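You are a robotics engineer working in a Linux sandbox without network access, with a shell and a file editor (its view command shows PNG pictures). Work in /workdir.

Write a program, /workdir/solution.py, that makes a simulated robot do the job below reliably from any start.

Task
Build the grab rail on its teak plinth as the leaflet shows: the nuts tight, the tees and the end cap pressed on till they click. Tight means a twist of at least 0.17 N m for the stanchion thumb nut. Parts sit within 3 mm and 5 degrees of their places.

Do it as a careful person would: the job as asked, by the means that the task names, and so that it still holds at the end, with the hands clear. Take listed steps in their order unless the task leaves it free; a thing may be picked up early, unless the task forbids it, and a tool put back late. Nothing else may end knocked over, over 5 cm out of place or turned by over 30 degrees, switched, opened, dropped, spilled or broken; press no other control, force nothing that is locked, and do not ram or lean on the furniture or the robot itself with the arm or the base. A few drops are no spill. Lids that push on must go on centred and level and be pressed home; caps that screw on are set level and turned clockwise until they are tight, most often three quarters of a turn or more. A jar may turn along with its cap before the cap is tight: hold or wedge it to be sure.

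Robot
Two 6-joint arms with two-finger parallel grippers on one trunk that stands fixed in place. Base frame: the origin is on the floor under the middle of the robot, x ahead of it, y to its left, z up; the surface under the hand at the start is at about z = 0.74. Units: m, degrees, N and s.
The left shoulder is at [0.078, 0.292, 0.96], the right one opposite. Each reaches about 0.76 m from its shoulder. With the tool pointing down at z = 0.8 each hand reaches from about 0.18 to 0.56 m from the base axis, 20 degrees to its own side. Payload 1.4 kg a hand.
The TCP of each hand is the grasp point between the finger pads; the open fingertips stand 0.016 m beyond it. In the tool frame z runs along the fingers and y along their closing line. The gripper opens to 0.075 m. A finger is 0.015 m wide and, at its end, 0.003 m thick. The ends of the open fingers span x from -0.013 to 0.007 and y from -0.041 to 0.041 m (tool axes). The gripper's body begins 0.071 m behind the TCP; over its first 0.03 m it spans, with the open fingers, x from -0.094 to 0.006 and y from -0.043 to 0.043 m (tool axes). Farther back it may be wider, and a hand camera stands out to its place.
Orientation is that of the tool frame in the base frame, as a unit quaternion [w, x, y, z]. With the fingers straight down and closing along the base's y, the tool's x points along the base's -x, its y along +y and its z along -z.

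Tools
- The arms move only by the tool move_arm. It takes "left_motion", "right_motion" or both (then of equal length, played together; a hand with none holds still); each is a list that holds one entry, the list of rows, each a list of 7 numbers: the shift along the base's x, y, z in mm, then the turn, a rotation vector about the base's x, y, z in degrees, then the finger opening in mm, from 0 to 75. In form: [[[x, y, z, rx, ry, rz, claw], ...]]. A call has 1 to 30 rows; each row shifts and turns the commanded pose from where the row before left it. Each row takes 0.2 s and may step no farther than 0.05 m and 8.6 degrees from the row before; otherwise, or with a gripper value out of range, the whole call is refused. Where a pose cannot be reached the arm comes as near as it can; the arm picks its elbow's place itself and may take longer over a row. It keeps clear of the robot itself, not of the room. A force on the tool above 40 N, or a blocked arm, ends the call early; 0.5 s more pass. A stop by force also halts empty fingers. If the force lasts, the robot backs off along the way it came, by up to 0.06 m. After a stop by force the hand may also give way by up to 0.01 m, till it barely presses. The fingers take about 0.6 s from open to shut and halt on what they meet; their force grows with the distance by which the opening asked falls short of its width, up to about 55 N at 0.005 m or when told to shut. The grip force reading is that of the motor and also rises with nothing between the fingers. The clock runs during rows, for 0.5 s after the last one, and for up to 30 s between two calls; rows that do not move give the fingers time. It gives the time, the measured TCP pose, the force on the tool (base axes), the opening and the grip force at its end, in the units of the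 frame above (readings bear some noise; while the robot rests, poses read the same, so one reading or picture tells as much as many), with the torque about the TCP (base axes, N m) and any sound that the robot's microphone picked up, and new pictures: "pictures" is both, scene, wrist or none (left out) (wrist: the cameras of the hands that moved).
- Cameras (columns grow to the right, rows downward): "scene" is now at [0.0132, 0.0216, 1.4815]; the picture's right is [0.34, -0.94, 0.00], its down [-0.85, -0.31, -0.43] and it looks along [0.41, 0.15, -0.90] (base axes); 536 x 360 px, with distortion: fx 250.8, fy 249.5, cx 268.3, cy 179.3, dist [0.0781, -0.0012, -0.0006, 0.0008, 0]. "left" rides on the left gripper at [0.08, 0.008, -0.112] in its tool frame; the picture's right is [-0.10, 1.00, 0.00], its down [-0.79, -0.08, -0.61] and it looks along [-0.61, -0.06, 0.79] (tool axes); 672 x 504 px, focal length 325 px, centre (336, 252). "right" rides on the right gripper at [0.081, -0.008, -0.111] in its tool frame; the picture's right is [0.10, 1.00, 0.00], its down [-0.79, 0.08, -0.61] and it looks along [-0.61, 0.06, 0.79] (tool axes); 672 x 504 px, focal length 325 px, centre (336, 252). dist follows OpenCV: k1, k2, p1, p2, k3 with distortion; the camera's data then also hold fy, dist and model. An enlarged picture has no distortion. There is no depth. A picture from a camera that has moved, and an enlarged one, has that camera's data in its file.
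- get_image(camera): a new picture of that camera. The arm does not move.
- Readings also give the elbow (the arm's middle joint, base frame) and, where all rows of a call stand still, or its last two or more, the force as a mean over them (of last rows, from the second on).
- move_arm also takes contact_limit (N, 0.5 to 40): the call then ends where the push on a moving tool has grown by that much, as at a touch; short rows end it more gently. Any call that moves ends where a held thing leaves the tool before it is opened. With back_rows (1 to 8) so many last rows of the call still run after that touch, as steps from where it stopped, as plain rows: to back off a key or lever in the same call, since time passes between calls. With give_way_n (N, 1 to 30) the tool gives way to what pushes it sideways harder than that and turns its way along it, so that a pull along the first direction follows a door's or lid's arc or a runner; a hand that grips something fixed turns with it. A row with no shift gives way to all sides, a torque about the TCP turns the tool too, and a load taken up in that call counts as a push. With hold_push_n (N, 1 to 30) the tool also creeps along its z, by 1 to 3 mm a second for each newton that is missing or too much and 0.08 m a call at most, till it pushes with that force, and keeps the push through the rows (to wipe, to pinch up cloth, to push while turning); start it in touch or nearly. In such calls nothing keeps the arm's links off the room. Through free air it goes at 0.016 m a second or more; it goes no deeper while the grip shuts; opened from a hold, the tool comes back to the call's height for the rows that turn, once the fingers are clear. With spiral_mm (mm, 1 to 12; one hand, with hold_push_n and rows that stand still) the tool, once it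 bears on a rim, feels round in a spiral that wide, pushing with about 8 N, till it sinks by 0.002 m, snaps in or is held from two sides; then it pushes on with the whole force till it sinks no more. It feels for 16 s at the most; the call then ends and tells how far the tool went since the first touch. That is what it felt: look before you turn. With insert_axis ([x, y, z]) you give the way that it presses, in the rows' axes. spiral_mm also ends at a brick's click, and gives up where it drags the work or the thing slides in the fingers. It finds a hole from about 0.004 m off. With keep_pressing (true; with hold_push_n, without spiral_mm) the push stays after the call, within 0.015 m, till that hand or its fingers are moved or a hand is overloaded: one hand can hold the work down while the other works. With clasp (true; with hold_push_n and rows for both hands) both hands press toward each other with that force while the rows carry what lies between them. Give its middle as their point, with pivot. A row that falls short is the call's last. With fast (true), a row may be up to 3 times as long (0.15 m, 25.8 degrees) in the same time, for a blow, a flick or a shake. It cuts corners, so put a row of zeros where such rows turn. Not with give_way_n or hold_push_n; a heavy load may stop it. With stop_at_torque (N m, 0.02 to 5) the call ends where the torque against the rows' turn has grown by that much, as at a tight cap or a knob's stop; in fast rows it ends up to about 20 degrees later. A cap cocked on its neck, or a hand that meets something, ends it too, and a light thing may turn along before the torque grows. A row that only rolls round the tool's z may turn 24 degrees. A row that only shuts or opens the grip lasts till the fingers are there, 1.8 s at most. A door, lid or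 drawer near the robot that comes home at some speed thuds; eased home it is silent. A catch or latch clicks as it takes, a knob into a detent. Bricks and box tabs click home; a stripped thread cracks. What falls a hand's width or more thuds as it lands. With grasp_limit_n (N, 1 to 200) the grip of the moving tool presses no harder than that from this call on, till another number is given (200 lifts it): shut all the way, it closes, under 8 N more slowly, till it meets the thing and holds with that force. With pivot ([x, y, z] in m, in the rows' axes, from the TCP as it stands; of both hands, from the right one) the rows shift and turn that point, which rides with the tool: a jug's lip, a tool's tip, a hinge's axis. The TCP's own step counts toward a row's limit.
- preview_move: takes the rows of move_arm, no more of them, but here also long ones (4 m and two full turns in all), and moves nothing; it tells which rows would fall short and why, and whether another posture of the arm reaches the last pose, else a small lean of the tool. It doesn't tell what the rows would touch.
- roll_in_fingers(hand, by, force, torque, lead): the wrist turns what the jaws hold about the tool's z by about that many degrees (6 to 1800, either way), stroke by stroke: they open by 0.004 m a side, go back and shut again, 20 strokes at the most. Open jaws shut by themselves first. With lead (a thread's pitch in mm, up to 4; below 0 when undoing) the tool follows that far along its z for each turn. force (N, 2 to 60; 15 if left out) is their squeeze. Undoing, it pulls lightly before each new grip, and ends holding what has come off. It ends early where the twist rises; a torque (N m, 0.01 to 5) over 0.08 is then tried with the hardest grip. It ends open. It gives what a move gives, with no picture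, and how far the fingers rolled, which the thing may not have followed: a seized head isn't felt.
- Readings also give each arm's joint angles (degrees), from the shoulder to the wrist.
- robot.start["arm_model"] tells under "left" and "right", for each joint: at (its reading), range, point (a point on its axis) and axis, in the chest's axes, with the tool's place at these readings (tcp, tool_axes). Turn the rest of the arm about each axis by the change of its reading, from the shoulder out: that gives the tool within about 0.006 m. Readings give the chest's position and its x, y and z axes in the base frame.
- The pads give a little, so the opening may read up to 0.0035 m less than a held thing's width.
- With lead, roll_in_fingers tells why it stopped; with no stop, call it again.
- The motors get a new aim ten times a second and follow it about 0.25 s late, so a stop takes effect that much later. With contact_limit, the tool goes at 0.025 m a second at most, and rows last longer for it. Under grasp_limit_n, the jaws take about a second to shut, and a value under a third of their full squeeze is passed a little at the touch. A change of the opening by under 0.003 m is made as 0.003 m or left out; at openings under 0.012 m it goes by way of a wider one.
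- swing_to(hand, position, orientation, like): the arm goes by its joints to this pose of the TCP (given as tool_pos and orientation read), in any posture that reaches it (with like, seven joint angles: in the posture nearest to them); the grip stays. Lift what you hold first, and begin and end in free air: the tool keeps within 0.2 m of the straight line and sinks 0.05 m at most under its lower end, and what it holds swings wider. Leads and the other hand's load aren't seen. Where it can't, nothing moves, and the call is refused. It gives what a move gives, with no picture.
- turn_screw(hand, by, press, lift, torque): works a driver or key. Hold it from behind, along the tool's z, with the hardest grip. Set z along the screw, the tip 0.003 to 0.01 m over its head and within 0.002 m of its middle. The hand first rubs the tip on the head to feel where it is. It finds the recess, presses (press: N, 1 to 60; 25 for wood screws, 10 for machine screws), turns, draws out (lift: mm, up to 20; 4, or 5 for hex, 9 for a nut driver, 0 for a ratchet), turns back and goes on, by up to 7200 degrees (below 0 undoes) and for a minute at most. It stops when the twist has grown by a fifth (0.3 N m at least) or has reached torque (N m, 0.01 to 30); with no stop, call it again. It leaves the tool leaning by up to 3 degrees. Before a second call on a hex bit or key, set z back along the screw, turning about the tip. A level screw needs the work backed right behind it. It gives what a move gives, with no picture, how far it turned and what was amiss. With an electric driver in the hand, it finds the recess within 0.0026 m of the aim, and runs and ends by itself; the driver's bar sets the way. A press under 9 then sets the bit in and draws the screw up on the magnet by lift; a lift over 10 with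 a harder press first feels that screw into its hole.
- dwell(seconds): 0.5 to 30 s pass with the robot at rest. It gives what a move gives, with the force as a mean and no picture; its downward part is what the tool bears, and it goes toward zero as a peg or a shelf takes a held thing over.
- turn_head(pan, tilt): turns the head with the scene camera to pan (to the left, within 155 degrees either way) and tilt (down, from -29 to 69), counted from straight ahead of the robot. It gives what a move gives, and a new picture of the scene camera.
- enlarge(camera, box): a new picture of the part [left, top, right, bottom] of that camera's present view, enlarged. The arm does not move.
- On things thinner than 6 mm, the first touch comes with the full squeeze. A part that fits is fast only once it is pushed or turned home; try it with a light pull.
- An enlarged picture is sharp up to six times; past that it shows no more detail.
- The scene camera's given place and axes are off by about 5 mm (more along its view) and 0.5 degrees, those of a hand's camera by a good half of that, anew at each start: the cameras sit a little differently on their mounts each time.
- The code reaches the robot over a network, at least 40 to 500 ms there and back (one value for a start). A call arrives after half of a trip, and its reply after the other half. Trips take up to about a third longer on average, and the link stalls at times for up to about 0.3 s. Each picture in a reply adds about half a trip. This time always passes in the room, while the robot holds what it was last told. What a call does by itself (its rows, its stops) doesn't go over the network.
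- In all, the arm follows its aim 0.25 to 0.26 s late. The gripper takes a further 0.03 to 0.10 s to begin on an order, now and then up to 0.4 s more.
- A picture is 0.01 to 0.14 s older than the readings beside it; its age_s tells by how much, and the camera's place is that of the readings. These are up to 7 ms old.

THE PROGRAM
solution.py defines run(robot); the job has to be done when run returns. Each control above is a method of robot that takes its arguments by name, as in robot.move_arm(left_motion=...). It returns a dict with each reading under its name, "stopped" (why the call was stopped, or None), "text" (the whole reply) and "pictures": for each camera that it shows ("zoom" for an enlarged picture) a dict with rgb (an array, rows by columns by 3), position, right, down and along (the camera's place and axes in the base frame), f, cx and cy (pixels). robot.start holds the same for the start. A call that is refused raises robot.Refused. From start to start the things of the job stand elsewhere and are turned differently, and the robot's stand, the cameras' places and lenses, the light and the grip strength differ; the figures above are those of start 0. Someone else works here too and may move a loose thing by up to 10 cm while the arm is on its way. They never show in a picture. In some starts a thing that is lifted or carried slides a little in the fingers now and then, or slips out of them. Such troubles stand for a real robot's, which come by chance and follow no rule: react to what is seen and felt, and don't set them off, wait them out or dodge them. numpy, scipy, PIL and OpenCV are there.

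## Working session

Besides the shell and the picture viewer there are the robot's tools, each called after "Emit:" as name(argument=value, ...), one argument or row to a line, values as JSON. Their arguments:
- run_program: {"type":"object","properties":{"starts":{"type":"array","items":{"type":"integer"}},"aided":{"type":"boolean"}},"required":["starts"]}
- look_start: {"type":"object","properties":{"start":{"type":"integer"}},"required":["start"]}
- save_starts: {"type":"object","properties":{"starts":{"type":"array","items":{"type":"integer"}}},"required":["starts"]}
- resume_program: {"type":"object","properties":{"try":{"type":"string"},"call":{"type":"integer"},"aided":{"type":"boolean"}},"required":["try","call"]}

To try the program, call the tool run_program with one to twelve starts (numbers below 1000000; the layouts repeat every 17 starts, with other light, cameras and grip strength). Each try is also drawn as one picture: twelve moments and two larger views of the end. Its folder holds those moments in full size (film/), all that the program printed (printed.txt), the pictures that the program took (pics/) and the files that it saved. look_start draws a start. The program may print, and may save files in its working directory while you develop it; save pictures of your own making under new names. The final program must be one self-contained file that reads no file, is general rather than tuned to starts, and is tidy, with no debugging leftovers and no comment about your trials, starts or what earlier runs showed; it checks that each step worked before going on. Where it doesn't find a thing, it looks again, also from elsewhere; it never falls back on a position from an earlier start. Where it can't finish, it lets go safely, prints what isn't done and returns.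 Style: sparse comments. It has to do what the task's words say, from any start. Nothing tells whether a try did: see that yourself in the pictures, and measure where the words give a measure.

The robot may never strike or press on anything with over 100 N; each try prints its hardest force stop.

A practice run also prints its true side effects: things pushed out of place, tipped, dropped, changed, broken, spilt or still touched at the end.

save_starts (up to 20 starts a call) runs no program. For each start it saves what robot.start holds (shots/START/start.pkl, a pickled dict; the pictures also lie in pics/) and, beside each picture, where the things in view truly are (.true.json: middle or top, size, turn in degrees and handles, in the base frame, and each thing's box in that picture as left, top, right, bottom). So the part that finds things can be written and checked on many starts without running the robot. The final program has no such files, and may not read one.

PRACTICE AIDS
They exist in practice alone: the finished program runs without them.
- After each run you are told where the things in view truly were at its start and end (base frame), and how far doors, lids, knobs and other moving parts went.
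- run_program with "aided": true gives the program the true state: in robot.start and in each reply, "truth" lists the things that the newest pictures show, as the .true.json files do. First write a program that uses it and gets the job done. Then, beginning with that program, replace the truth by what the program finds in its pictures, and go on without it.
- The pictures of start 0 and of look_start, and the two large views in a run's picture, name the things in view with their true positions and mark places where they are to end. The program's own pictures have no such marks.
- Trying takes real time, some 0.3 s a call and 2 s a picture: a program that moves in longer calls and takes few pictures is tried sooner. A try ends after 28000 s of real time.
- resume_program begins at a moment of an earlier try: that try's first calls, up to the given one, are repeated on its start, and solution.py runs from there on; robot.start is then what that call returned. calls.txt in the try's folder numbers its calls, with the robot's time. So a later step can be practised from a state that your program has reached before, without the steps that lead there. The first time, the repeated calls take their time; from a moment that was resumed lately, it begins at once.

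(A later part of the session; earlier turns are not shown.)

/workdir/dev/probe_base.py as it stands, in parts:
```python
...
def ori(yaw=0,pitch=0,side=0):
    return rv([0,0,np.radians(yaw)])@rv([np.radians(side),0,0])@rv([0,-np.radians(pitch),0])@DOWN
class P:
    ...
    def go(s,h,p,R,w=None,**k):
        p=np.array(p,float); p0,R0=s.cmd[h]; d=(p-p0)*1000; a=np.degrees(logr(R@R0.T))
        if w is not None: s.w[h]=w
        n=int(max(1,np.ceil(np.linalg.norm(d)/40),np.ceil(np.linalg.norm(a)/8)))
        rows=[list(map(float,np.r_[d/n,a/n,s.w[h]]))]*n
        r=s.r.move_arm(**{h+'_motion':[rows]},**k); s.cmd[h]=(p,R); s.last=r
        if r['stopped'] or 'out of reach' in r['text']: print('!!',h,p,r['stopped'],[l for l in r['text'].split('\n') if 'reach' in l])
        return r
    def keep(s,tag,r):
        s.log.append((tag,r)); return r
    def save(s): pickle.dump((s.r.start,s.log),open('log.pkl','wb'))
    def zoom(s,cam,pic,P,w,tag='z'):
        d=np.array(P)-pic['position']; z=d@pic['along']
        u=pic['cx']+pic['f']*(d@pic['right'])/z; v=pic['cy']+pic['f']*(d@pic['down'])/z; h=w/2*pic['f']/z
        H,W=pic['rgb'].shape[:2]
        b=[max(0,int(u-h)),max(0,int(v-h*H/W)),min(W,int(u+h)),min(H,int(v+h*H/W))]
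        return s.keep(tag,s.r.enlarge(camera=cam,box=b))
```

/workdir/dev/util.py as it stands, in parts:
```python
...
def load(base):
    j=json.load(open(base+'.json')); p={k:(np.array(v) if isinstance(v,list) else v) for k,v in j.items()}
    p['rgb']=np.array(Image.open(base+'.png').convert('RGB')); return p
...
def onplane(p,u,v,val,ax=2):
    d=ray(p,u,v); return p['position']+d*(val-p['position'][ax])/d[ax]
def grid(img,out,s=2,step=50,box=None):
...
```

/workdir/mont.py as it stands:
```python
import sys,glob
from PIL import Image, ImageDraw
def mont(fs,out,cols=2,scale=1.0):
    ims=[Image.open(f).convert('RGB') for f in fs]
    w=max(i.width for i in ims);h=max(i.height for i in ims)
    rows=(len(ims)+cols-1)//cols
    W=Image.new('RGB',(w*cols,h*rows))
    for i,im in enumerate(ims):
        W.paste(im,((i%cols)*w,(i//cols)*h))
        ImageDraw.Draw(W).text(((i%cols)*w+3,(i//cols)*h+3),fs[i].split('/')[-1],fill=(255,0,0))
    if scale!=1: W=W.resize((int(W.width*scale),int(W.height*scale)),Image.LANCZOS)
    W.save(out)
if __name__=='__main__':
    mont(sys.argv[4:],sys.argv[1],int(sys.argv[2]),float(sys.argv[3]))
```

View /workdir/pics/m.png

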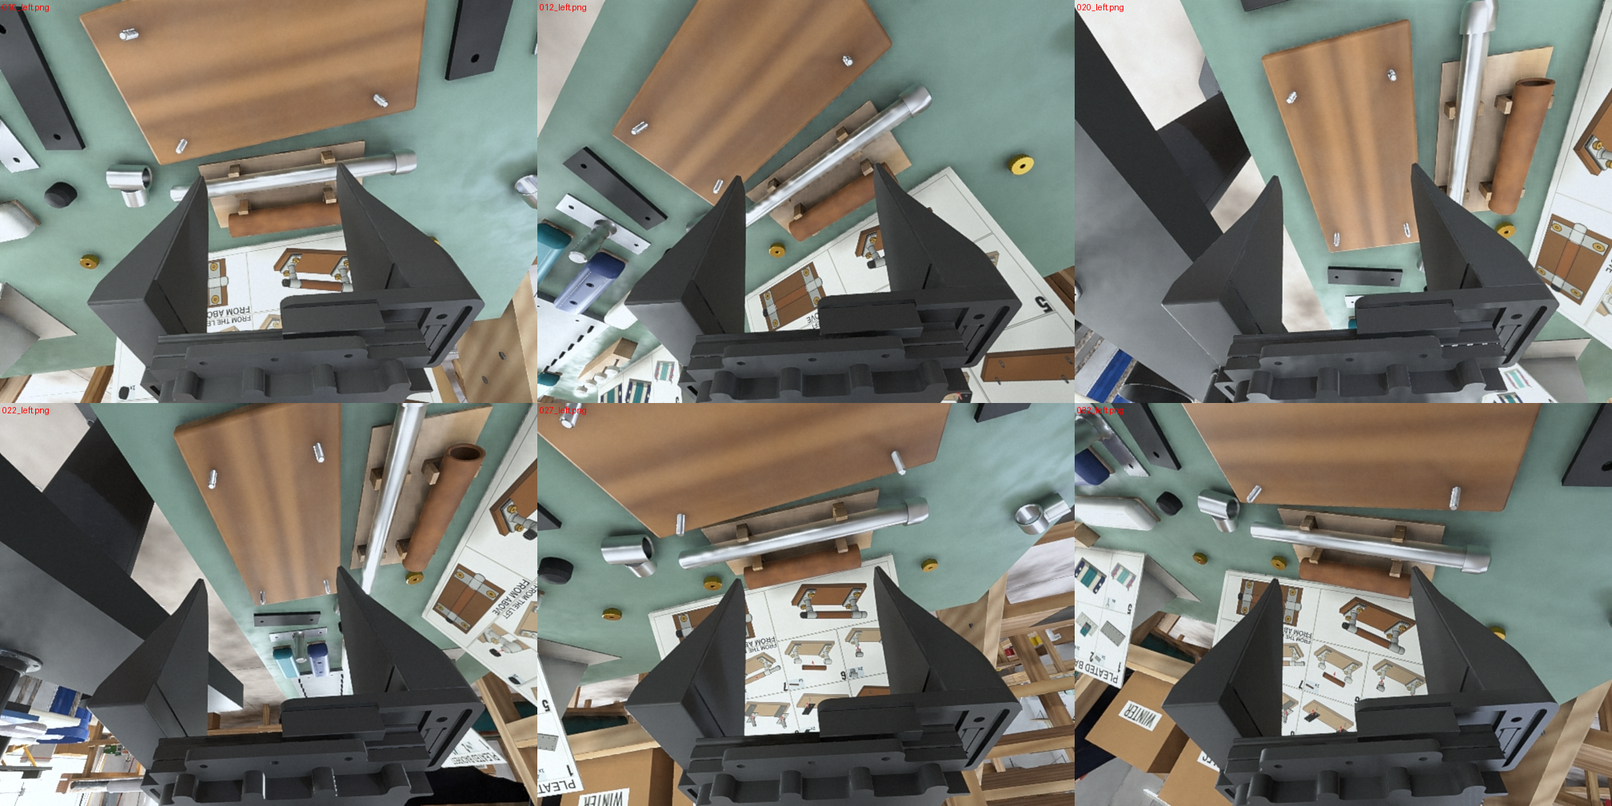

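```bash
mkdir -p /workdir/src; cd /workdir; cat > src/a_math.py <<'EOF'
import itertools
import math

import cv2
import numpy as np
from scipy.spatial import ConvexHull
from scipy.spatial.transform import Rotation

MM = 1e-3
DEG = math.pi / 180
TABLE = 0.74
EX, EY, EZ = np.eye(3)


class Failed(Exception):
    """A step did not work."""


# ---------------------------------------------------------------- poses

def rot(v):
    return cv2.Rodrigues(np.asarray(v, float))[0]


def rotvec(R):
    return Rotation.from_matrix(R).as_rotvec()


def pose(p=(0, 0, 0), R=None):
    T = np.eye(4)
    T[:3, 3] = p
    if R is not None:
        T[:3, :3] = R
    return T


def turn(axis, degrees):
    return pose(R=rot(np.asarray(axis) * degrees * DEG))


def shift(x=0.0, y=0.0, z=0.0):
    return pose((x, y, z))


def twist(x):
    return pose(x[:3], rot(x[3:6]))


def inv(T):
    return pose(-T[:3, :3].T @ T[:3, 3], T[:3, :3].T)


def apply(T, P):
    return np.asarray(P) @ T[:3, :3].T + T[:3, 3]


def gap(A, B):
    """Shift and rotation vector, in base axes, that take pose A to pose B."""
    return np.r_[B[:3, 3] - A[:3, 3], rotvec(B[:3, :3] @ A[:3, :3].T)]


def moved(T, d):
    return pose(T[:3, 3] + d[:3], rot(d[3:]) @ T[:3, :3])


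def heading(v):
    return math.degrees(math.atan2(v[1], v[0]))


def wrap(degrees, period=360):
    return (degrees + period / 2) % period - period / 2


def norm(v):
    return float(np.linalg.norm(v))
EOF
cat > src/c_vision.py <<'EOF'


# ---------------------------------------------------------------- pictures

class View:
    """A picture without distortion, with the camera pose that the robot reported."""

    def __init__(self, picture):
        rgb = np.asarray(picture['rgb'], np.float32)
        self.f, self.centre = picture['f'], np.array([picture['cx'], picture['cy']], float)
        axes = np.array([picture['right'], picture['down'], picture['along']], float).T
        self.pose = pose(picture['position'], Rotation.from_matrix(axes).as_matrix())
        self.size = np.array(rgb.shape[1::-1])
        self.rgb = rgb

    def project(self, P):
        return P[..., :2] / np.maximum(P[..., 2:], 1e-3) * self.f + self.centre

    def rays(self, uv):
        uv = (np.asarray(uv, float) - self.centre) / self.f
        return np.concatenate([uv, np.ones(uv.shape[:-1] + (1,))], -1)

    def inside(self, uv, margin):
        return np.all((uv >= margin) & (uv <= self.size - 1 - margin), axis=-1)

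    def sample(self, uv):
        uv = uv.astype(np.float32)
        return cv2.remap(self.rgb, uv[..., 0], uv[..., 1], cv2.INTER_LINEAR, borderMode=cv2.BORDER_REPLICATE)


def outline(shape, T, view, blockers, spacing):
    """Visible edge points of a shape posed at T in the camera: places, image normals, kinds."""
    eye = inv(T)[:3, 3]
    chains = []
    for solid in shape.solids:
        P = apply(T, solid.points)
        if solid.kind and P[:, 2].min() > 5 * MM:
            hull = cv2.convexHull(view.project(P).astype(np.float32), returnPoints=False)[:, 0]
            chains.append((solid.points[hull], solid.kind, solid))
    for points, normal, kind in shape.rims:
        if normal @ (eye - points[0]) > 0.25 * norm(eye - points[0]) and apply(T, points)[:, 2].min() > 5 * MM:
            chains.append((points, kind, None))
    places, normals, kinds = [np.zeros((0, 3))], [np.zeros((0, 2))], []
    for points, kind, owner in chains:
        points = np.vstack([points, points[:1]])
        P = apply(T, points)
        uv = view.project(P)
        step = np.diff(uv, axis=0)
        length = np.hypot(*step.T) + 1e-9
        run = np.r_[0, np.cumsum(length)]
        at = np.arange(spacing / 2, run[-1], min(spacing, run[-1] / 24))
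        i = np.searchsorted(run, at) - 1
        s = (at - run[i]) / length[i]
        s = s / P[i + 1, 2] / (s / P[i + 1, 2] + (1 - s) / P[i, 2])
        place = points[i] + s[:, None] * (points[i + 1] - points[i])
        side = np.sign(np.sum(uv[:-1, 0] * uv[1:, 1] - uv[1:, 0] * uv[:-1, 1]))
        normal = side * np.c_[step[i, 1], -step[i, 0]] / length[i, None]
        seen = view.inside(view.project(apply(T, place)), 3)
        place, normal = place[seen], normal[seen]
        seen = np.ones(len(place), bool)
        for other in shape.solids:
            if other is not owner:
                seen &= ~other.hides(eye, place, 0.3 * MM if owner else -0.3 * MM)
        for other, B, margin in blockers:
            to_other = inv(B) @ T
            for solid in other.solids:
                seen &= ~solid.hides(apply(to_other, eye), apply(to_other, place), margin)
        places.append(place[seen])
        normals.append(normal[seen])
        kinds += [kind] * int(seen.sum())
    return np.vstack(places), np.vstack(normals), np.array(kinds)


def edge_strength(colours, kind):
    """How much each step along rows of colours, from inside outward, looks like an edge of this kind."""
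    log = np.log(colours + 12)
    step = np.gradient(log, axis=1)
    red, green, blue = step[..., 0], step[..., 1], step[..., 2]
    if kind == 'warm':
        return 1.6 * (green - red)
    if kind == 'gold':
        return blue - 0.6 * red - 0.4 * green
    if kind == 'stud':
        return red - blue
    if kind == 'dark':
        return np.gradient(colours[..., 1], axis=1) / 90
    plain = np.gradient(colours, axis=1) / (colours.mean(axis=(1, 2), keepdims=True) + 30)
    return np.sqrt(np.mean(plain ** 2, -1) + 4 * (red - green) ** 2)


def find_edges(view, uv, normals, kinds, reach):
    """Distance along each normal to the best edge within reach, and its weight."""
    pitch = max(1.0, reach / 14)
    along = np.arange(-math.ceil(reach / pitch) - 3, math.ceil(reach / pitch) + 4) * pitch
    lines = uv[:, None] + along[None, :, None] * normals[:, None]
    across = normals[:, None, ::-1] * (1, -1) * pitch
    colours = sum(view.sample(lines + k * across) for k in (-2, -1, 0, 1, 2)) / 5
    colours = cv2.GaussianBlur(colours, (5, 1), 0.8)
    strength = np.zeros(colours.shape[:2])
    for kind in set(kinds):
        strength[kinds == kind] = edge_strength(colours[kinds == kind], kind)
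    middle = strength[:, 1:-1]
    peak = (middle >= strength[:, :-2]) & (middle > strength[:, 2:]) & (np.abs(along[1:-1]) <= reach + 0.5)
    score = np.where(peak, np.sqrt(np.maximum(middle, 0)), 0) * np.exp(-0.5 * (along[1:-1] / reach) ** 2)
    best, rows = score.argmax(1) + 1, np.arange(len(uv))
    a, b, c = (strength[rows, best + k] for k in (-1, 0, 1))
    offset = along[best] + pitch * np.clip(0.5 * (a - c) / np.minimum(a - 2 * b + c, -1e-9), -0.5, 0.5)
    return offset, np.clip(b / 0.04 - 0.25, 0, 1) * (score.max(1) > 0)


class Fit:
    """Adjusts parameters with given spreads until shapes' outlines lie on the pictures' edges.

    scene(x) lists (view, shape, pose in the camera, blockers)."""

    def __init__(self, scene, spread, reaches, start=None, spacing=7.0):
        self.scene, self.spread = scene, np.asarray(spread, float)
        self.x = np.zeros(len(self.spread)) if start is None else np.array(start, float)
        for reach in reaches:
            self.match(reach, spacing)
            self.solve()

    def match(self, reach, spacing):
        self.matches, self.weights, self.scales = [], [], []
        for view, shape, T, blockers in self.scene(self.x):
            P, normals, kinds = outline(shape, T, view, blockers, spacing)
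            pixels, target, weight = 3.0, np.zeros(0), np.zeros(0)
            if len(P):
                seen = apply(T, P)
                pixels = max(2.5, reach * view.f / np.median(seen[:, 2]))
                uv = view.project(seen)
                offset, weight = find_edges(view, uv, normals, kinds, pixels)
                target = np.sum(uv * normals, 1) + offset
            self.matches.append((P, normals, target))
            self.weights.append(weight)
            self.scales.append(np.full(len(P), max(0.7, pixels / 4)))
        self.weight, self.scale = np.concatenate(self.weights), np.concatenate(self.scales)

    def errors(self, x):
        return np.concatenate([np.sum(view.project(apply(T, P)) * normals, 1) - target
                               for (view, _, T, _), (P, normals, target) in zip(self.scene(x), self.matches)])

    def solve(self):
        error = self.errors(self.x)
        J = np.array([(self.errors(self.x + d) - error) / 1e-3 for d in np.diag(self.spread * 1e-3)]).T
        step, prior = np.zeros(len(self.x)), self.x / self.spread
        for loose in (3, 2, 1.4, 1, 1, 1):
            # Neighbouring edge points err together, so each counts for a part of one measurement.
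            w = 0.25 * self.weight / (1 + ((error + J @ step) / (self.scale * loose)) ** 2) ** 2 / self.scale ** 2
            H = J.T @ (J * w[:, None]) + np.eye(len(step))
            step = -np.linalg.solve(H, J.T @ (w * error) + prior)
        self.x = self.x + step * self.spread
        self.information = (H - np.eye(len(step))) / np.outer(self.spread, self.spread)
        self.sigma = np.sqrt(np.diag(np.linalg.inv(H))) * self.spread
        self.left = error + J @ step
        good = self.weight * (np.abs(self.left) < 2 * self.scale)
        self.shares = [float(np.mean(g)) if len(g) else 0.0
                       for g in np.split(good, np.cumsum([len(w) for w in self.weights])[:-1])]
        self.count = float(good.sum())
        self.share = self.count / max(len(good), 1)
EOF
cat > src/b_shapes0.py <<'EOF'


# ---------------------------------------------------------------- shapes

class Solid:
    """A convex body; kind names the look of its outline, or is None if it only hides things."""

    def __init__(self, points, kind='any'):
        hull = ConvexHull(points)
        self.points, self.kind = hull.points[hull.vertices], kind
        self.planes = np.unique(hull.equations.round(6), axis=0)

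    def hides(self, eye, P, margin):
        a = self.planes[:, :3] @ eye + self.planes[:, 3] - margin
        b = (P - eye) @ self.planes[:, :3].T
        t = -a / np.where(np.abs(b) < 1e-12, 1e-12, b)
        return np.maximum(np.where(b < 0, t, 0).max(1), 0) < np.minimum(np.where(b >= 0, t, 1).min(1), 1)

    def distance(self, P):
        return (P @ self.planes[:, :3].T + self.planes[:, 3]).max(-1)


class Shape:
    def __init__(self, solids, rims=()):
        self.solids, self.rims = list(solids), list(rims)


def circle(radius, z, x=0.0, y=0.0, n=40):
    a = np.arange(n) * 2 * math.pi / n
    return np.c_[x + radius * np.cos(a), y + radius * np.sin(a), np.full(n, z)] * MM


def lathe(profile, x=0.0, y=0.0, n=40):
    return np.vstack([circle(radius, z, x, y, n) for radius, z in profile])


def box(x, y, z):
    return np.array(list(itertools.product(x, y, z))) * MM


def rounded_box(x, y, z, radius):
    ball = np.array([v for v in itertools.product((-2, -1, 0, 1, 2), repeat=3) if max(map(abs, v)) == 2], float)
    ball *= radius * MM / np.linalg.norm(ball, axis=1)[:, None]
    inner = box(*[(a + radius, b - radius) for a, b in (x, y, z)])
    return (inner[:, None] + ball).reshape(-1, 3)
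EOF
cat > dev/v.py <<'EOF'
import sys,pickle,json
for f in ('a_math','b_shapes0','c_vision'): exec(open(f'/workdir/src/{f}.py').read())
from PIL import Image
np.set_printoptions(precision=2,suppress=True,linewidth=220)
def draw(fit,k=0,s=1):
    view,shape,T,bl=fit.scene(fit.x)[k]
    im=cv2.resize(view.rgb.astype(np.uint8),None,fx=s,fy=s,interpolation=cv2.INTER_CUBIC)
    off=0
    for j,((v,shape,T,bl),(P,n,t),w) in enumerate(zip(fit.scene(fit.x),fit.matches,fit.weights)):
        if v is view:
            uv=v.project(apply(T,P)); e=np.sum(uv*n,1)-t
            for p,nn,ee,ww,sc in zip(uv,n,e,w,fit.scales[j]):
                a=(p+.5)*s-.5; b=(p-nn*ee+.5)*s-.5
                ok=ww>.3 and abs(ee)<2*sc
                if ww>.3 and not ok: cv2.line(im,tuple((a*16).astype(int)),tuple((b*16).astype(int)),(255,0,0),1,cv2.LINE_AA,4)
                cv2.circle(im,tuple((a*16).astype(int)),16,(0,255,0) if ok else (255,0,255),-1,cv2.LINE_AA,4)
    return im
def sheet(ims,cols,out='/workdir/pics/m.png',scale=1):
    h=max(i.shape[0] for i in ims);w=max(i.shape[1] for i in ims);rows=(len(ims)+cols-1)//cols
    W=np.zeros((h*rows,w*cols,3),np.uint8)
    for i,im in enumerate(ims): W[i//cols*h:i//cols*h+im.shape[0],i%cols*w:i%cols*w+im.shape[1]]=im
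    if scale!=1: W=cv2.resize(W,None,fx=scale,fy=scale,interpolation=cv2.INTER_AREA)
    Image.fromarray(W).save(out)
EOF
cat > dev/cal1.py <<'EOF'
exec(open('/workdir/dev/v.py').read())
def plinth(t=20,r=3,sx=50,sy=100,top=46,sr=3):
    return Shape([Solid(rounded_box((-72,72),(-140,140),(0,t),r),'warm')]+[Solid(lathe([(sr,t),(sr,top-1),(sr-1,top)],a*sx,b*sy,16),'stud') for a in(-1,1) for b in(-1,1)])
PL=plinth()
st,log=pickle.load(open('/workdir/runs/007_start1/log.pkl','rb'))
W=pose((0.355,0.025,0.74))
ims=[]
for tag,r in log:
    if tag=='scene': continue
    v=View(r['pictures']['zoom' if tag=='scenez' else tag])
    T0=inv(v.pose)@W
    f=Fit(lambda x:[(v,PL,inv(twist(x))@T0,[])],[.01]*3+[.05]*3,np.array([30,20,12,8,5,3,2,1.5,1])*MM,spacing=5)
    d=gap(v.pose,v.pose@twist(f.x))
    print(tag,d[:3]*1000,d[3:]/DEG,round(f.share,2),int(f.count),f.sigma[:3]*1000,f.sigma[3:]/DEG)
    ims.append(draw(f))
sheet([ims[i] for i in (0,1,2,6,18,22)],3,scale=.8)
EOF
time python3 dev/cal1.py
```

```text
scenez [-11.01  -1.48 -10.42] [ 0.34 -1.17  0.05] 0.93 295 [3.55 3.1  0.55] [0.22 0.25 0.06]
left [ 7.05 -3.05 -2.48] [2.41 1.5  1.5 ] 0.97 207 [2.3  1.84 0.86] [0.34 0.32 0.16]
left [ 2.53 -4.13 -2.25] [2.55 1.25 1.36] 0.92 184 [1.81 1.37 0.71] [0.31 0.29 0.13]
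left [ 1.68 -1.36 -2.12] [1.74 1.05 1.19] 0.88 175 [2.01 1.52 0.99] [0.32 0.32 0.18]
left [ 5.16 -0.42 -4.73] [2.03 1.02 1.47] 0.92 160 [3.2  1.75 1.47] [0.38 0.52 0.18]
left [-0.42  1.15 -2.55] [1.6  0.75 1.2 ] 0.86 204 [2.66 1.59 0.48] [0.26 0.4  0.28]
left [-1.71  6.63 -3.63] [1.21 0.43 1.6 ] 0.89 212 [2.21 1.48 0.39] [0.24 0.36 0.24]
left [-2.82  5.24 -5.92] [0.78 1.44 1.35] 0.9 190 [2.03 1.31 0.48] [0.22 0.27 0.34]
left [ 0.1   5.85 -2.96] [ 1.  -0.3  1.4] 0.84 204 [2.27 1.54 0.4 ] [0.25 0.4  0.14]
left [ 3.96  2.98 -5.03] [2.01 1.34 1.35] 0.83 146 [2.87 1.18 0.73] [0.3  0.53 0.19]
left [ 3.3  -4.48 -2.39] [2.35 1.05 1.31] 0.97 176 [2.56 1.72 0.98] [0.36 0.38 0.17]
left [ 0.04 -2.67 -1.76] [1.89 2.09 1.38] 0.85 133 [2.45 1.83 1.31] [0.44 0.42 0.21]
left [ 4.15  0.27 -4.24] [2.11 0.86 1.55] 0.9 141 [3.33 1.55 0.86] [0.33 0.6  0.19]
left [ 1.56 -1.34 -4.65] [2.29 1.15 1.48] 0.88 168 [2.58 0.96 0.57] [0.25 0.48 0.15]
left [ 1.76 -1.06 -3.98] [2.19 1.21 1.39] 0.87 160 [2.85 1.04 0.7 ] [0.28 0.52 0.19]
left [ 1.82 -0.47 -4.31] [2.13 1.3  1.38] 0.87 164 [2.51 0.98 0.62] [0.24 0.47 0.15]
left [ 3.36  0.13 -3.46] [2.23 1.3  1.72] 0.88 166 [2.52 0.95 0.59] [0.24 0.47 0.15]
right [  7.01  -1.03 -10.94] [-3.4  -0.48 -1.34] 0.92 217 [1.97 1.53 0.68] [0.29 0.28 0.14]
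right [ 2.34  2.19 -9.92] [-3.89 -0.47 -1.13] 0.9 189 [1.96 1.04 0.56] [0.24 0.34 0.13]
right [ 1.16  3.73 -7.29] [-3.8  -0.39 -1.18] 0.92 198 [1.63 1.95 0.97] [0.39 0.27 0.14]
right [  4.46  -3.06 -12.89] [-3.08 -0.89 -1.37] 0.88 165 [2.09 1.51 0.89] [0.33 0.33 0.15]
right [ 1.75  2.49 -4.  ] [-4.06 -0.36 -1.14] 0.8 183 [2.9  2.13 0.55] [0.35 0.45 0.31]
right [-0.42 -0.38 -1.73] [-4.15 -0.92 -1.47] 0.89 208 [2.47 1.37 0.43] [0.22 0.4  0.26]
right [-0.64  1.99 -0.95] [-5.05  1.09 -1.72] 0.86 190 [2.05 1.33 0.54] [0.24 0.29 0.32]
right [ 5.57  1.31 -1.78] [-3.62 -1.23 -0.56] 0.81 192 [3.04 1.35 0.43] [0.23 0.54 0.19]
right [  6.09  -4.49 -10.91] [-2.19 -1.41 -1.89] 0.83 127 [3.06 2.01 1.33] [0.48 0.56 0.22]
right [  3.23  -0.51 -11.45] [-3.17 -0.66 -1.04] 0.92 151 [3.37 1.99 1.21] [0.42 0.55 0.18]
right [  4.05   3.8  -11.85] [-2.84  0.92 -2.28] 0.91 144 [2.36 2.26 1.32] [0.51 0.44 0.16]
right [ 6.1  -4.13 -9.87] [-2.66 -1.79 -1.08] 0.88 123 [2.85 3.72 1.39] [0.78 0.52 0.22]
right [  3.7   -1.65 -11.12] [-2.86 -1.03 -1.5 ] 0.88 145 [2.27 1.58 0.82] [0.37 0.44 0.13]
right [  3.69  -1.48 -10.56] [-2.77 -0.94 -1.46] 0.89 145 [2.42 1.73 0.9 ] [0.41 0.46 0.15]
right [  3.66  -2.11 -11.8 ] [-2.76 -1.06 -1.44] 0.88 141 [2.28 1.86 0.89] [0.43 0.44 0.13]
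right [  5.28  -3.19 -11.01] [-2.71 -1.07 -1.72] 0.87 141 [2.25 1.69 0.87] [0.4  0.44 0.13]
real	0m2.097s
user	0m2.019s
sys	0m0.184s
```

View /workdir/pics/m.png

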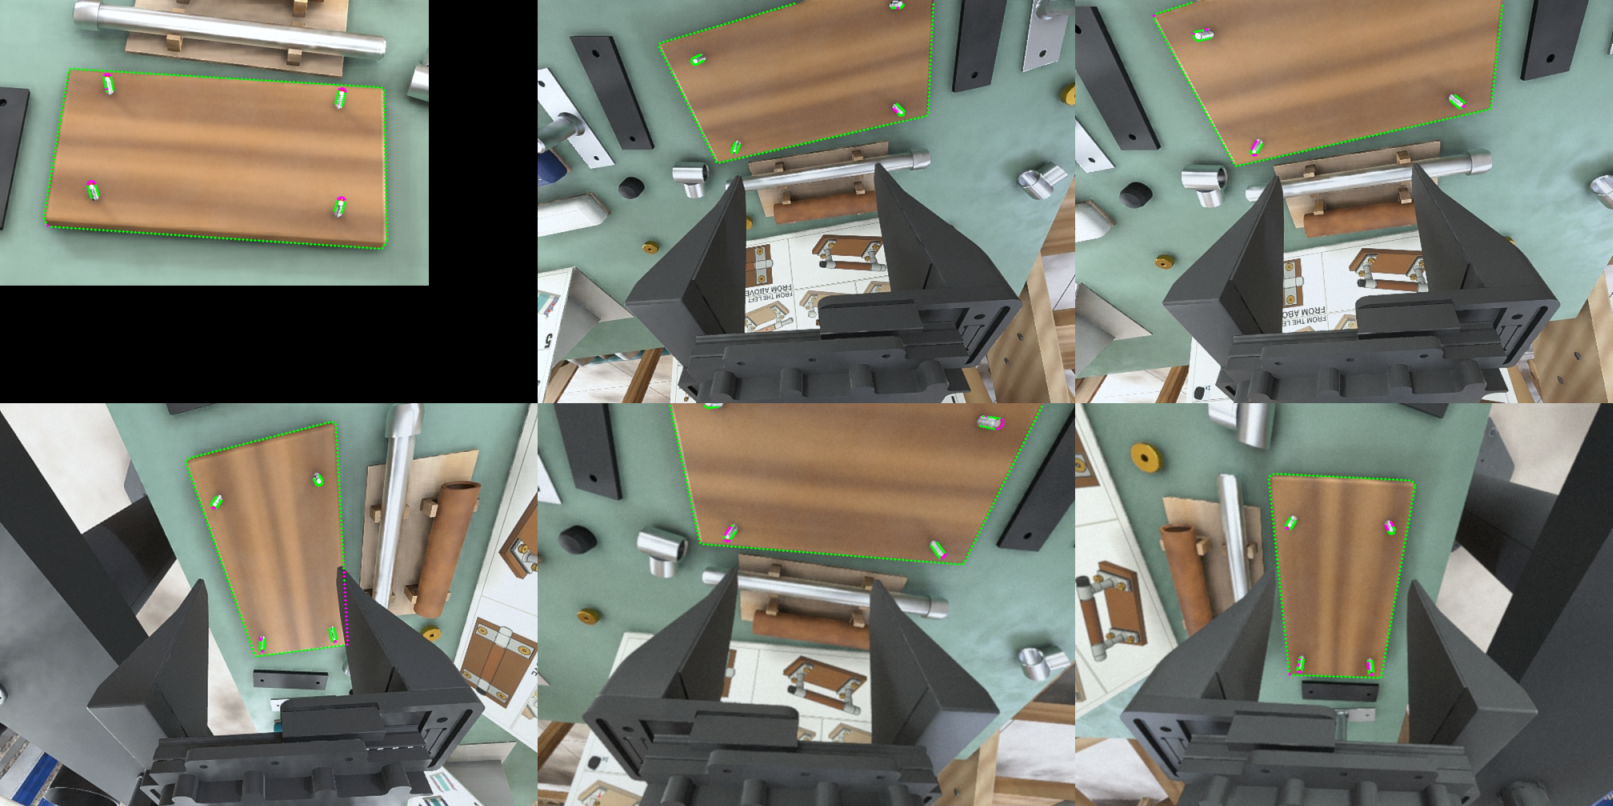

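```bash
cd /workdir; cat > solution.py <<'EOF'
exec(open('/workdir/dev/probe_base.py').read())
def run(robot):
    s=P(robot); t=time.time()
    def look(h,c,w,yaw=0,pitch=0,d=0.10,side=0,tag='',off=0):
        R=ori(yaw,pitch,side); p=np.array(c)-R[:,2]*d-R[:,0]*off
        s.go(h,p,R)
        r=s.keep(h+':'+tag,robot.get_image(camera=h))
        if w: s.zoom(h,r['pictures'][h],c,w,h+':z:'+tag)
    s.go('right',[0.33,-0.3,0.96],ori(0))
    look('left',[0.341,0.292,0.765],0.17,0,tag='stanchion',d=0.13,off=-0.02)
    look('left',[0.341,0.292,0.765],0.15,-70,tag='stanchion',d=0.1,pitch=15)
    look('left',[0.345,0.222,0.745],0.17,0,tag='pad',d=0.14,off=-0.02)
    look('left',[0.445,0.344,0.747],0.07,0,tag='nut',d=0.08)
    look('left',[0.57,0.338,0.755],0.1,0,tag='tee',d=0.09,pitch=25)
    look('left',[0.57,0.338,0.755],0.1,30,tag='tee',d=0.09,pitch=25)
    look('left',[0.483,0.15,0.764],0.09,-10,tag='head',d=0.09,pitch=10)
    look('left',[0.537,0.085,0.769],0.09,-70,tag='sleeve',d=0.09,pitch=20)
    look('left',[0.305,0.125,0.77],0.06,0,tag='stud',d=0.08)
    look('left',[0.405,0.125,0.77],0.06,0,tag='stud',d=0.05,pitch=30)
    look('left',[0.355,0.1,0.76],0.25,-90,tag='plinth',d=0.07,pitch=25)
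    s.go('left',[0.3,0.22,0.95],ori(0))
    look('right',[0.445,-0.162,0.755],0.1,0,tag='tee',d=0.08)
    look('right',[0.445,-0.162,0.755],0.1,75,tag='tee',d=0.08,pitch=20)
    look('right',[0.445,-0.162,0.755],0.1,-60,tag='tee',d=0.08,pitch=20)
    look('right',[0.442,-0.264,0.753],0.08,0,tag='cap',d=0.08,pitch=30)
    look('right',[0.466,-0.11,0.764],0.09,10,tag='tip',d=0.08,pitch=10)
    # gripper profile
    s.go('right',[0.33,-0.12,0.93],ori(0))
    s.go('left',[0.35,0.12,0.93],ori(-90,0,0))
    s.go('left',[0.35,0.08,0.95],ori(-90,40,0))
    r=s.keep('left:prof',robot.get_image(camera='left'))
    r=s.keep('scene:prof',robot.turn_head(pan=0,tilt=60))
    s.zoom('scene',r['pictures']['scene'],[0.33,0.16,0.98],0.36,'scene:z:prof')
    s.go('left',[0.35,0.2,0.93],ori(-20))
    for w in (75,25):
        s.go('right',[0.36,-0.0,0.95],ori(0,0,80),w=w)
        r=s.keep('scene:prof',robot.get_image(camera='scene'))
        s.zoom('scene',r['pictures']['scene'],[0.36,-0.08,0.96],0.36,'scene:z:prof')
        s.zoom('scene',r['pictures']['scene'],[0.37,-0.03,0.96],0.17,'scene:z:prof')
    s.keep('right:fing',robot.get_image(camera='right'))
    s.save()
EOF
```

```text
(no output)
```

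Emit:
run_program(
  starts=[1],
)

```text
start 1: the program ran to its end; ended at 82 s after 66 calls; force stops 0; side effects: none; picture: runs/009_start1/film.png
truly, at the start (base frame, m): teak plinth middle [0.355, 0.025, 0.763], turned -90.0 degrees; stanchion pad middle [0.345, 0.222, 0.744], turned -91.0 degrees; rail stanchion middle [0.341, 0.292, 0.773], turned -84.0 degrees; stanchion pad middle [0.324, -0.204, 0.744], turned -103.0 degrees; rail stanchion middle [0.338, -0.282, 0.773], turned -93.0 degrees; leather grip middle [0.532, 0.015, 0.769], turned 176.0 degrees; grab rail tube middle [0.475, 0.027, 0.764], turned 176.0 degrees; tee fitting middle [0.57, 0.338, 0.755], turned 41.0 degrees; tee fitting middle [0.445, -0.162, 0.755], turned -105.0 degrees; stanchion thumb nut middle [0.445, 0.344, 0.747], turned -58.0 degrees; stanchion thumb nut middle [0.653, 0.214, 0.747], turned -174.0 degrees; stanchion thumb nut middle [0.565, -0.311, 0.747], turned 158.0 degrees; stanchion thumb nut middle [0.548, -0.124, 0.747], turned -65.0 degrees; rail end cap middle [0.442, -0.264, 0.753], turned 65.0 degrees; tube rest middle [0.504, 0.017, 0.755], turned -94.0 degrees; teal vinyl pleat middle [0.29, -0.418, 0.756], turned 0.0 degrees
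truly, at the end (base frame, m): teak plinth middle [0.355, 0.025, 0.763], turned -90.0 degrees; stanchion pad middle [0.345, 0.222, 0.744], turned -91.0 degrees; rail stanchion middle [0.341, 0.292, 0.773], turned -84.0 degrees; stanchion pad middle [0.324, -0.204, 0.744], turned -103.0 degrees; rail stanchion middle [0.338, -0.282, 0.773], turned -93.0 degrees; leather grip middle [0.532, 0.015, 0.769], turned 176.0 degrees; grab rail tube middle [0.475, 0.027, 0.764], turned 176.0 degrees; tee fitting middle [0.57, 0.338, 0.755], turned 41.0 degrees; tee fitting middle [0.445, -0.162, 0.755], turned -105.0 degrees; stanchion thumb nut middle [0.445, 0.344, 0.747], turned -58.0 degrees; stanchion thumb nut middle [0.653, 0.214, 0.747], turned -174.0 degrees; stanchion thumb nut middle [0.565, -0.311, 0.747], turned 158.0 degrees; stanchion thumb nut middle [0.548, -0.124, 0.747], turned -65.0 degrees; rail end cap middle [0.442, -0.264, 0.753], turned 65.0 degrees; tube rest middle [0.504, 0.017, 0.755], turned -94.0 degrees; grab rail leaflet middle [0.693, -0.063, 0.873], turned -90.0 degrees
```

```bash
cd /workdir; d=$(ls -d runs/* | tail -1); ls $d/pics/*zoom.png | wc -l; python3 mont.py pics/m.png 4 0.6 $(ls $d/pics/*zoom.png | head -16);  python3 mont.py pics/m2.png 3 0.8 $(ls $d/pics/*left.png | tail -1) $(ls $d/pics/*zoom.png | tail -5)
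```

```text
21
```

View /workdir/pics/m.png

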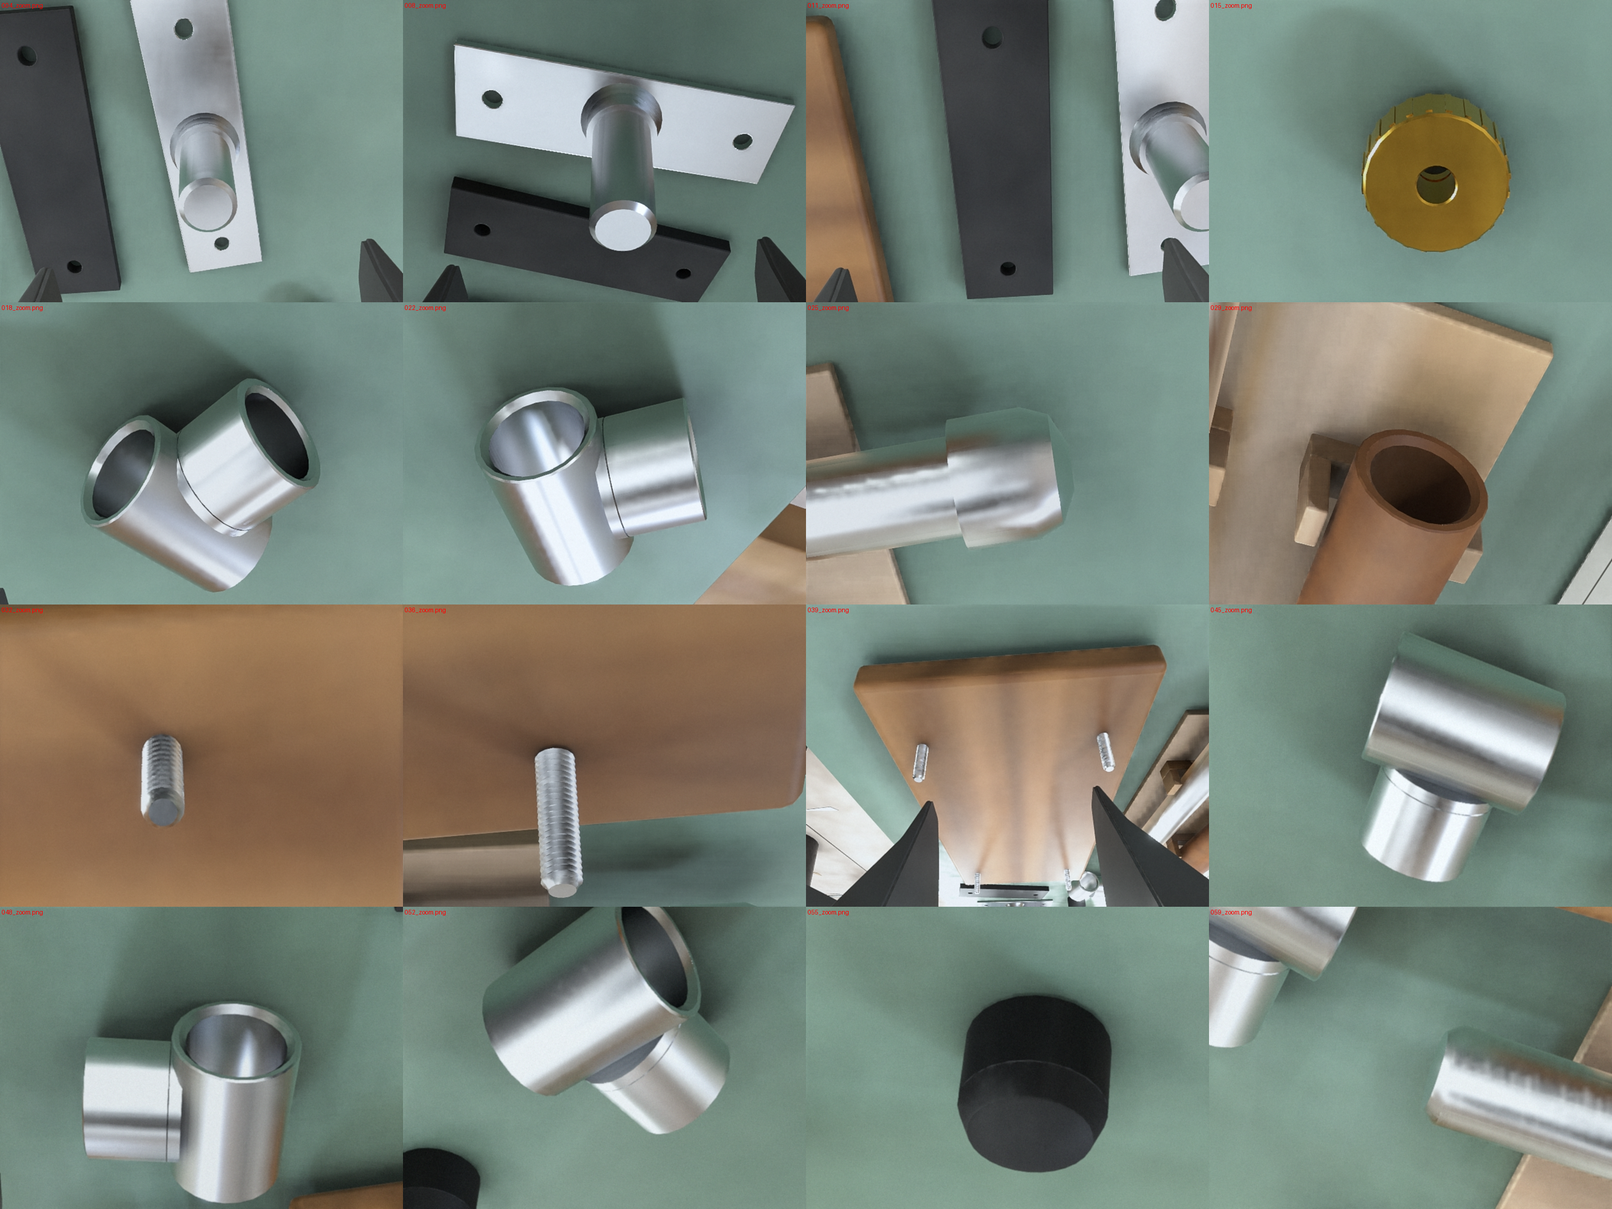

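View /workdir/pics/m2.png

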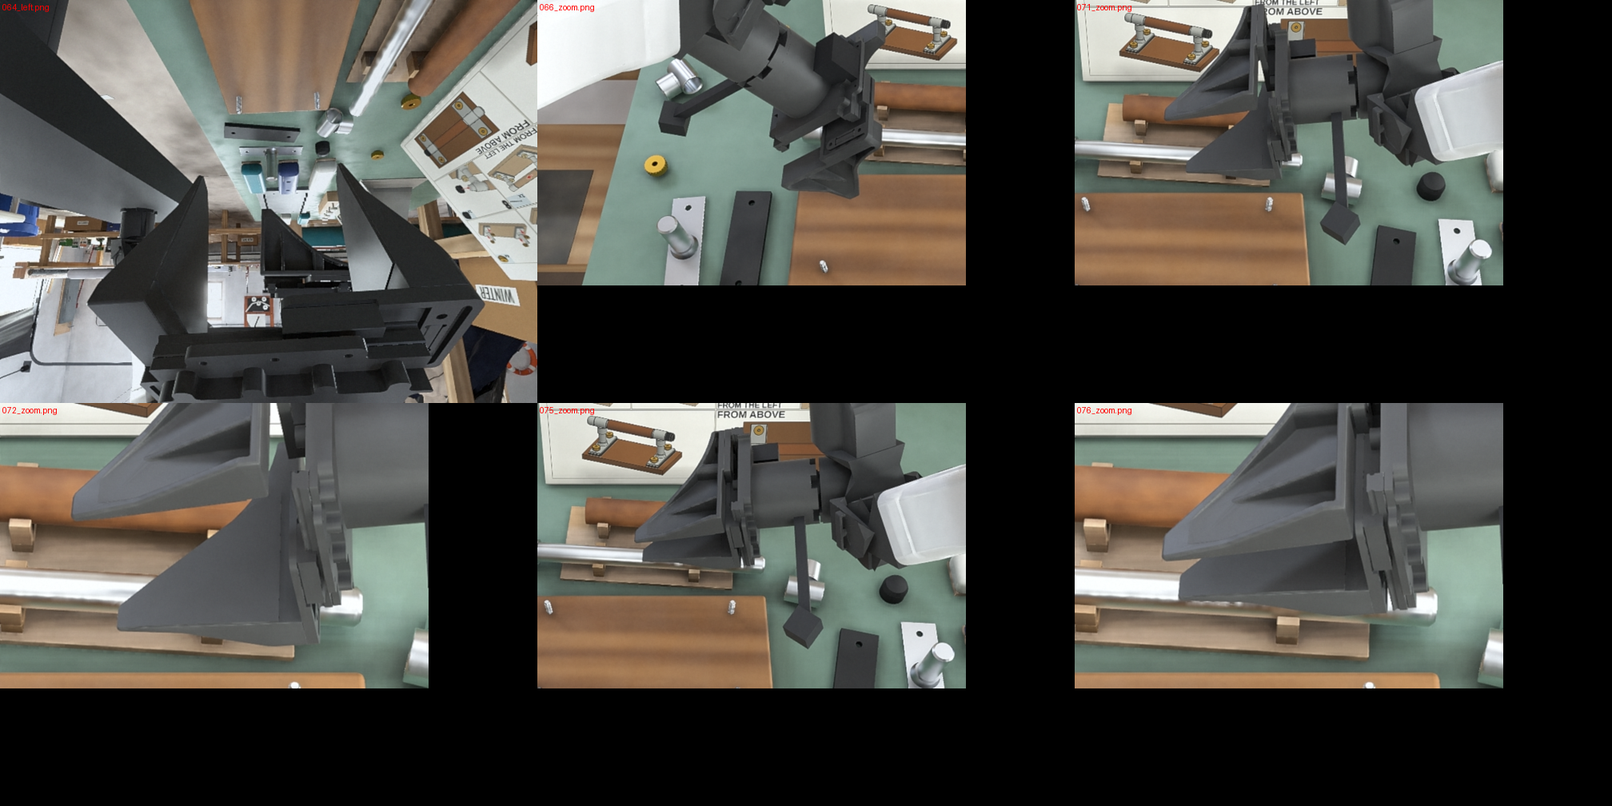

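```bash
cd /workdir; cat > dev/geo1.py <<'EOF'
exec(open('/workdir/dev/v.py').read())
st,log=pickle.load(open('/workdir/runs/009_start1/log.pkl','rb'))
st7,log7=pickle.load(open('/workdir/runs/007_start1/log.pkl','rb'))
def plinth(t=20,r=3,sx=50,sy=100,top=46,sr=3):
    return Shape([Solid(rounded_box((-72,72),(-140,140),(0,t),r),'warm')]+[Solid(lathe([(sr,t),(sr,top-1.2),(sr-1.2,top)],a*sx,b*sy,16),'stud') for a in(-1,1) for b in(-1,1)])
W=pose((0.355,0.025,0.74))
groups=[]
for tag,r in log:
    if tag.split(':')[-1] in('stud','plinth'):
        v=View(list(r['pictures'].values())[0])
        if ':z:' in tag: groups[-1].append(v)
        else: groups.append([v])
groups+=[[View(r['pictures'][tag])] for tag,r in log7 if tag in('left','right')][::2]
PL=plinth()
Ts=[]
for g in groups:
    T0=inv(g[0].pose)@W
    f=Fit(lambda x:[(g[0],PL,inv(twist(x))@T0,[])],[.01]*3+[.05]*3,np.array([30,20,12,8,5,3,2,1.5,1])*MM,spacing=5)
    Ts.append(inv(twist(f.x))@T0)
for r in (2,3,4):
  par=np.array([20,50,100,46,3.])
  for it in range(3):
    t,sx,sy,top,sr=par
    slab=Shape([Solid(rounded_box((-72,72),(-140,140),(0,t),r),'warm')])
    stud=Shape([Solid(lathe([(sr,t),(sr,top-1.2),(sr-1.2,top)],0,0,16),'stud')])
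    def scene(x):
        out=[]
        dt,dx,dy,dtop,dr=x[:5]
        S=np.diag([1,1,(t+dt)/t,1]); k=(top+dtop-t-dt)/(top-t)
        U=np.diag([(sr+dr)/sr,(sr+dr)/sr,k,1]); U[2,3]=(t+dt-k*t)*MM
        for i,g in enumerate(groups):
            T=inv(twist(x[5+6*i:11+6*i]))@Ts[i]
            for v in g:
                out.append((v,slab,T@S,[]))
                out+=[(v,stud,T@shift(a*(sx+dx)*MM,b*(sy+dy)*MM)@U,[]) for a in(-1,1) for b in(-1,1)]
        return out
    f=Fit(scene,[2,2,2,2,.5]+([.01]*3+[.05]*3)*len(groups),np.array([2,1] if it==0 else [.7])*MM,spacing=4)
    par=par+f.x[:5]; Ts=[inv(twist(f.x[5+6*i:11+6*i]))@Ts[i] for i in range(len(Ts))]
    print(r,par,f.sigma[:5],f.share,np.median(np.abs(f.left)))
sheet([draw(f,k) for k in (0,5,10,15,20,25)],3,scale=.8)
EOF
time python3 dev/geo1.py
```

```text
2 [ 17.72  50.29 100.23  41.29   3.19] [0.23 0.05 0.07 0.23 0.03] 0.8807047540819798 0.22215108863744354
2 [ 17.75  50.29 100.21  41.32   3.17] [0.23 0.05 0.07 0.22 0.03] 0.8773942794692956 0.22415129117936217
2 [ 17.72  50.29 100.21  41.3    3.17] [0.23 0.05 0.07 0.22 0.03] 0.8766641345584336 0.22031392784214518
3 [ 18.03  50.14 100.07  41.13   3.23] [0.24 0.05 0.07 0.24 0.03] 0.8926969970844988 0.22288410211608478
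3 [ 18.08  50.11 100.03  41.15   3.21] [0.24 0.05 0.07 0.23 0.03] 0.8893353320395821 0.23265859488757387
3 [ 18.03  50.11 100.03  41.13   3.21] [0.24 0.05 0.07 0.23 0.03] 0.8888345397835365 0.22512826478373446
4 [18.32 49.97 99.91 40.94  3.26] [0.25 0.05 0.07 0.25 0.03] 0.8961477048489028 0.22926775379052053
4 [18.35 49.93 99.86 40.97  3.27] [0.26 0.05 0.07 0.24 0.03] 0.894702594945036 0.23657291228551064
4 [18.29 49.93 99.86 40.94  3.26] [0.26 0.05 0.07 0.24 0.03] 0.8948064944818135 0.22796985242322007
real	0m5.345s
user	0m6.558s
sys	0m0.345s
```

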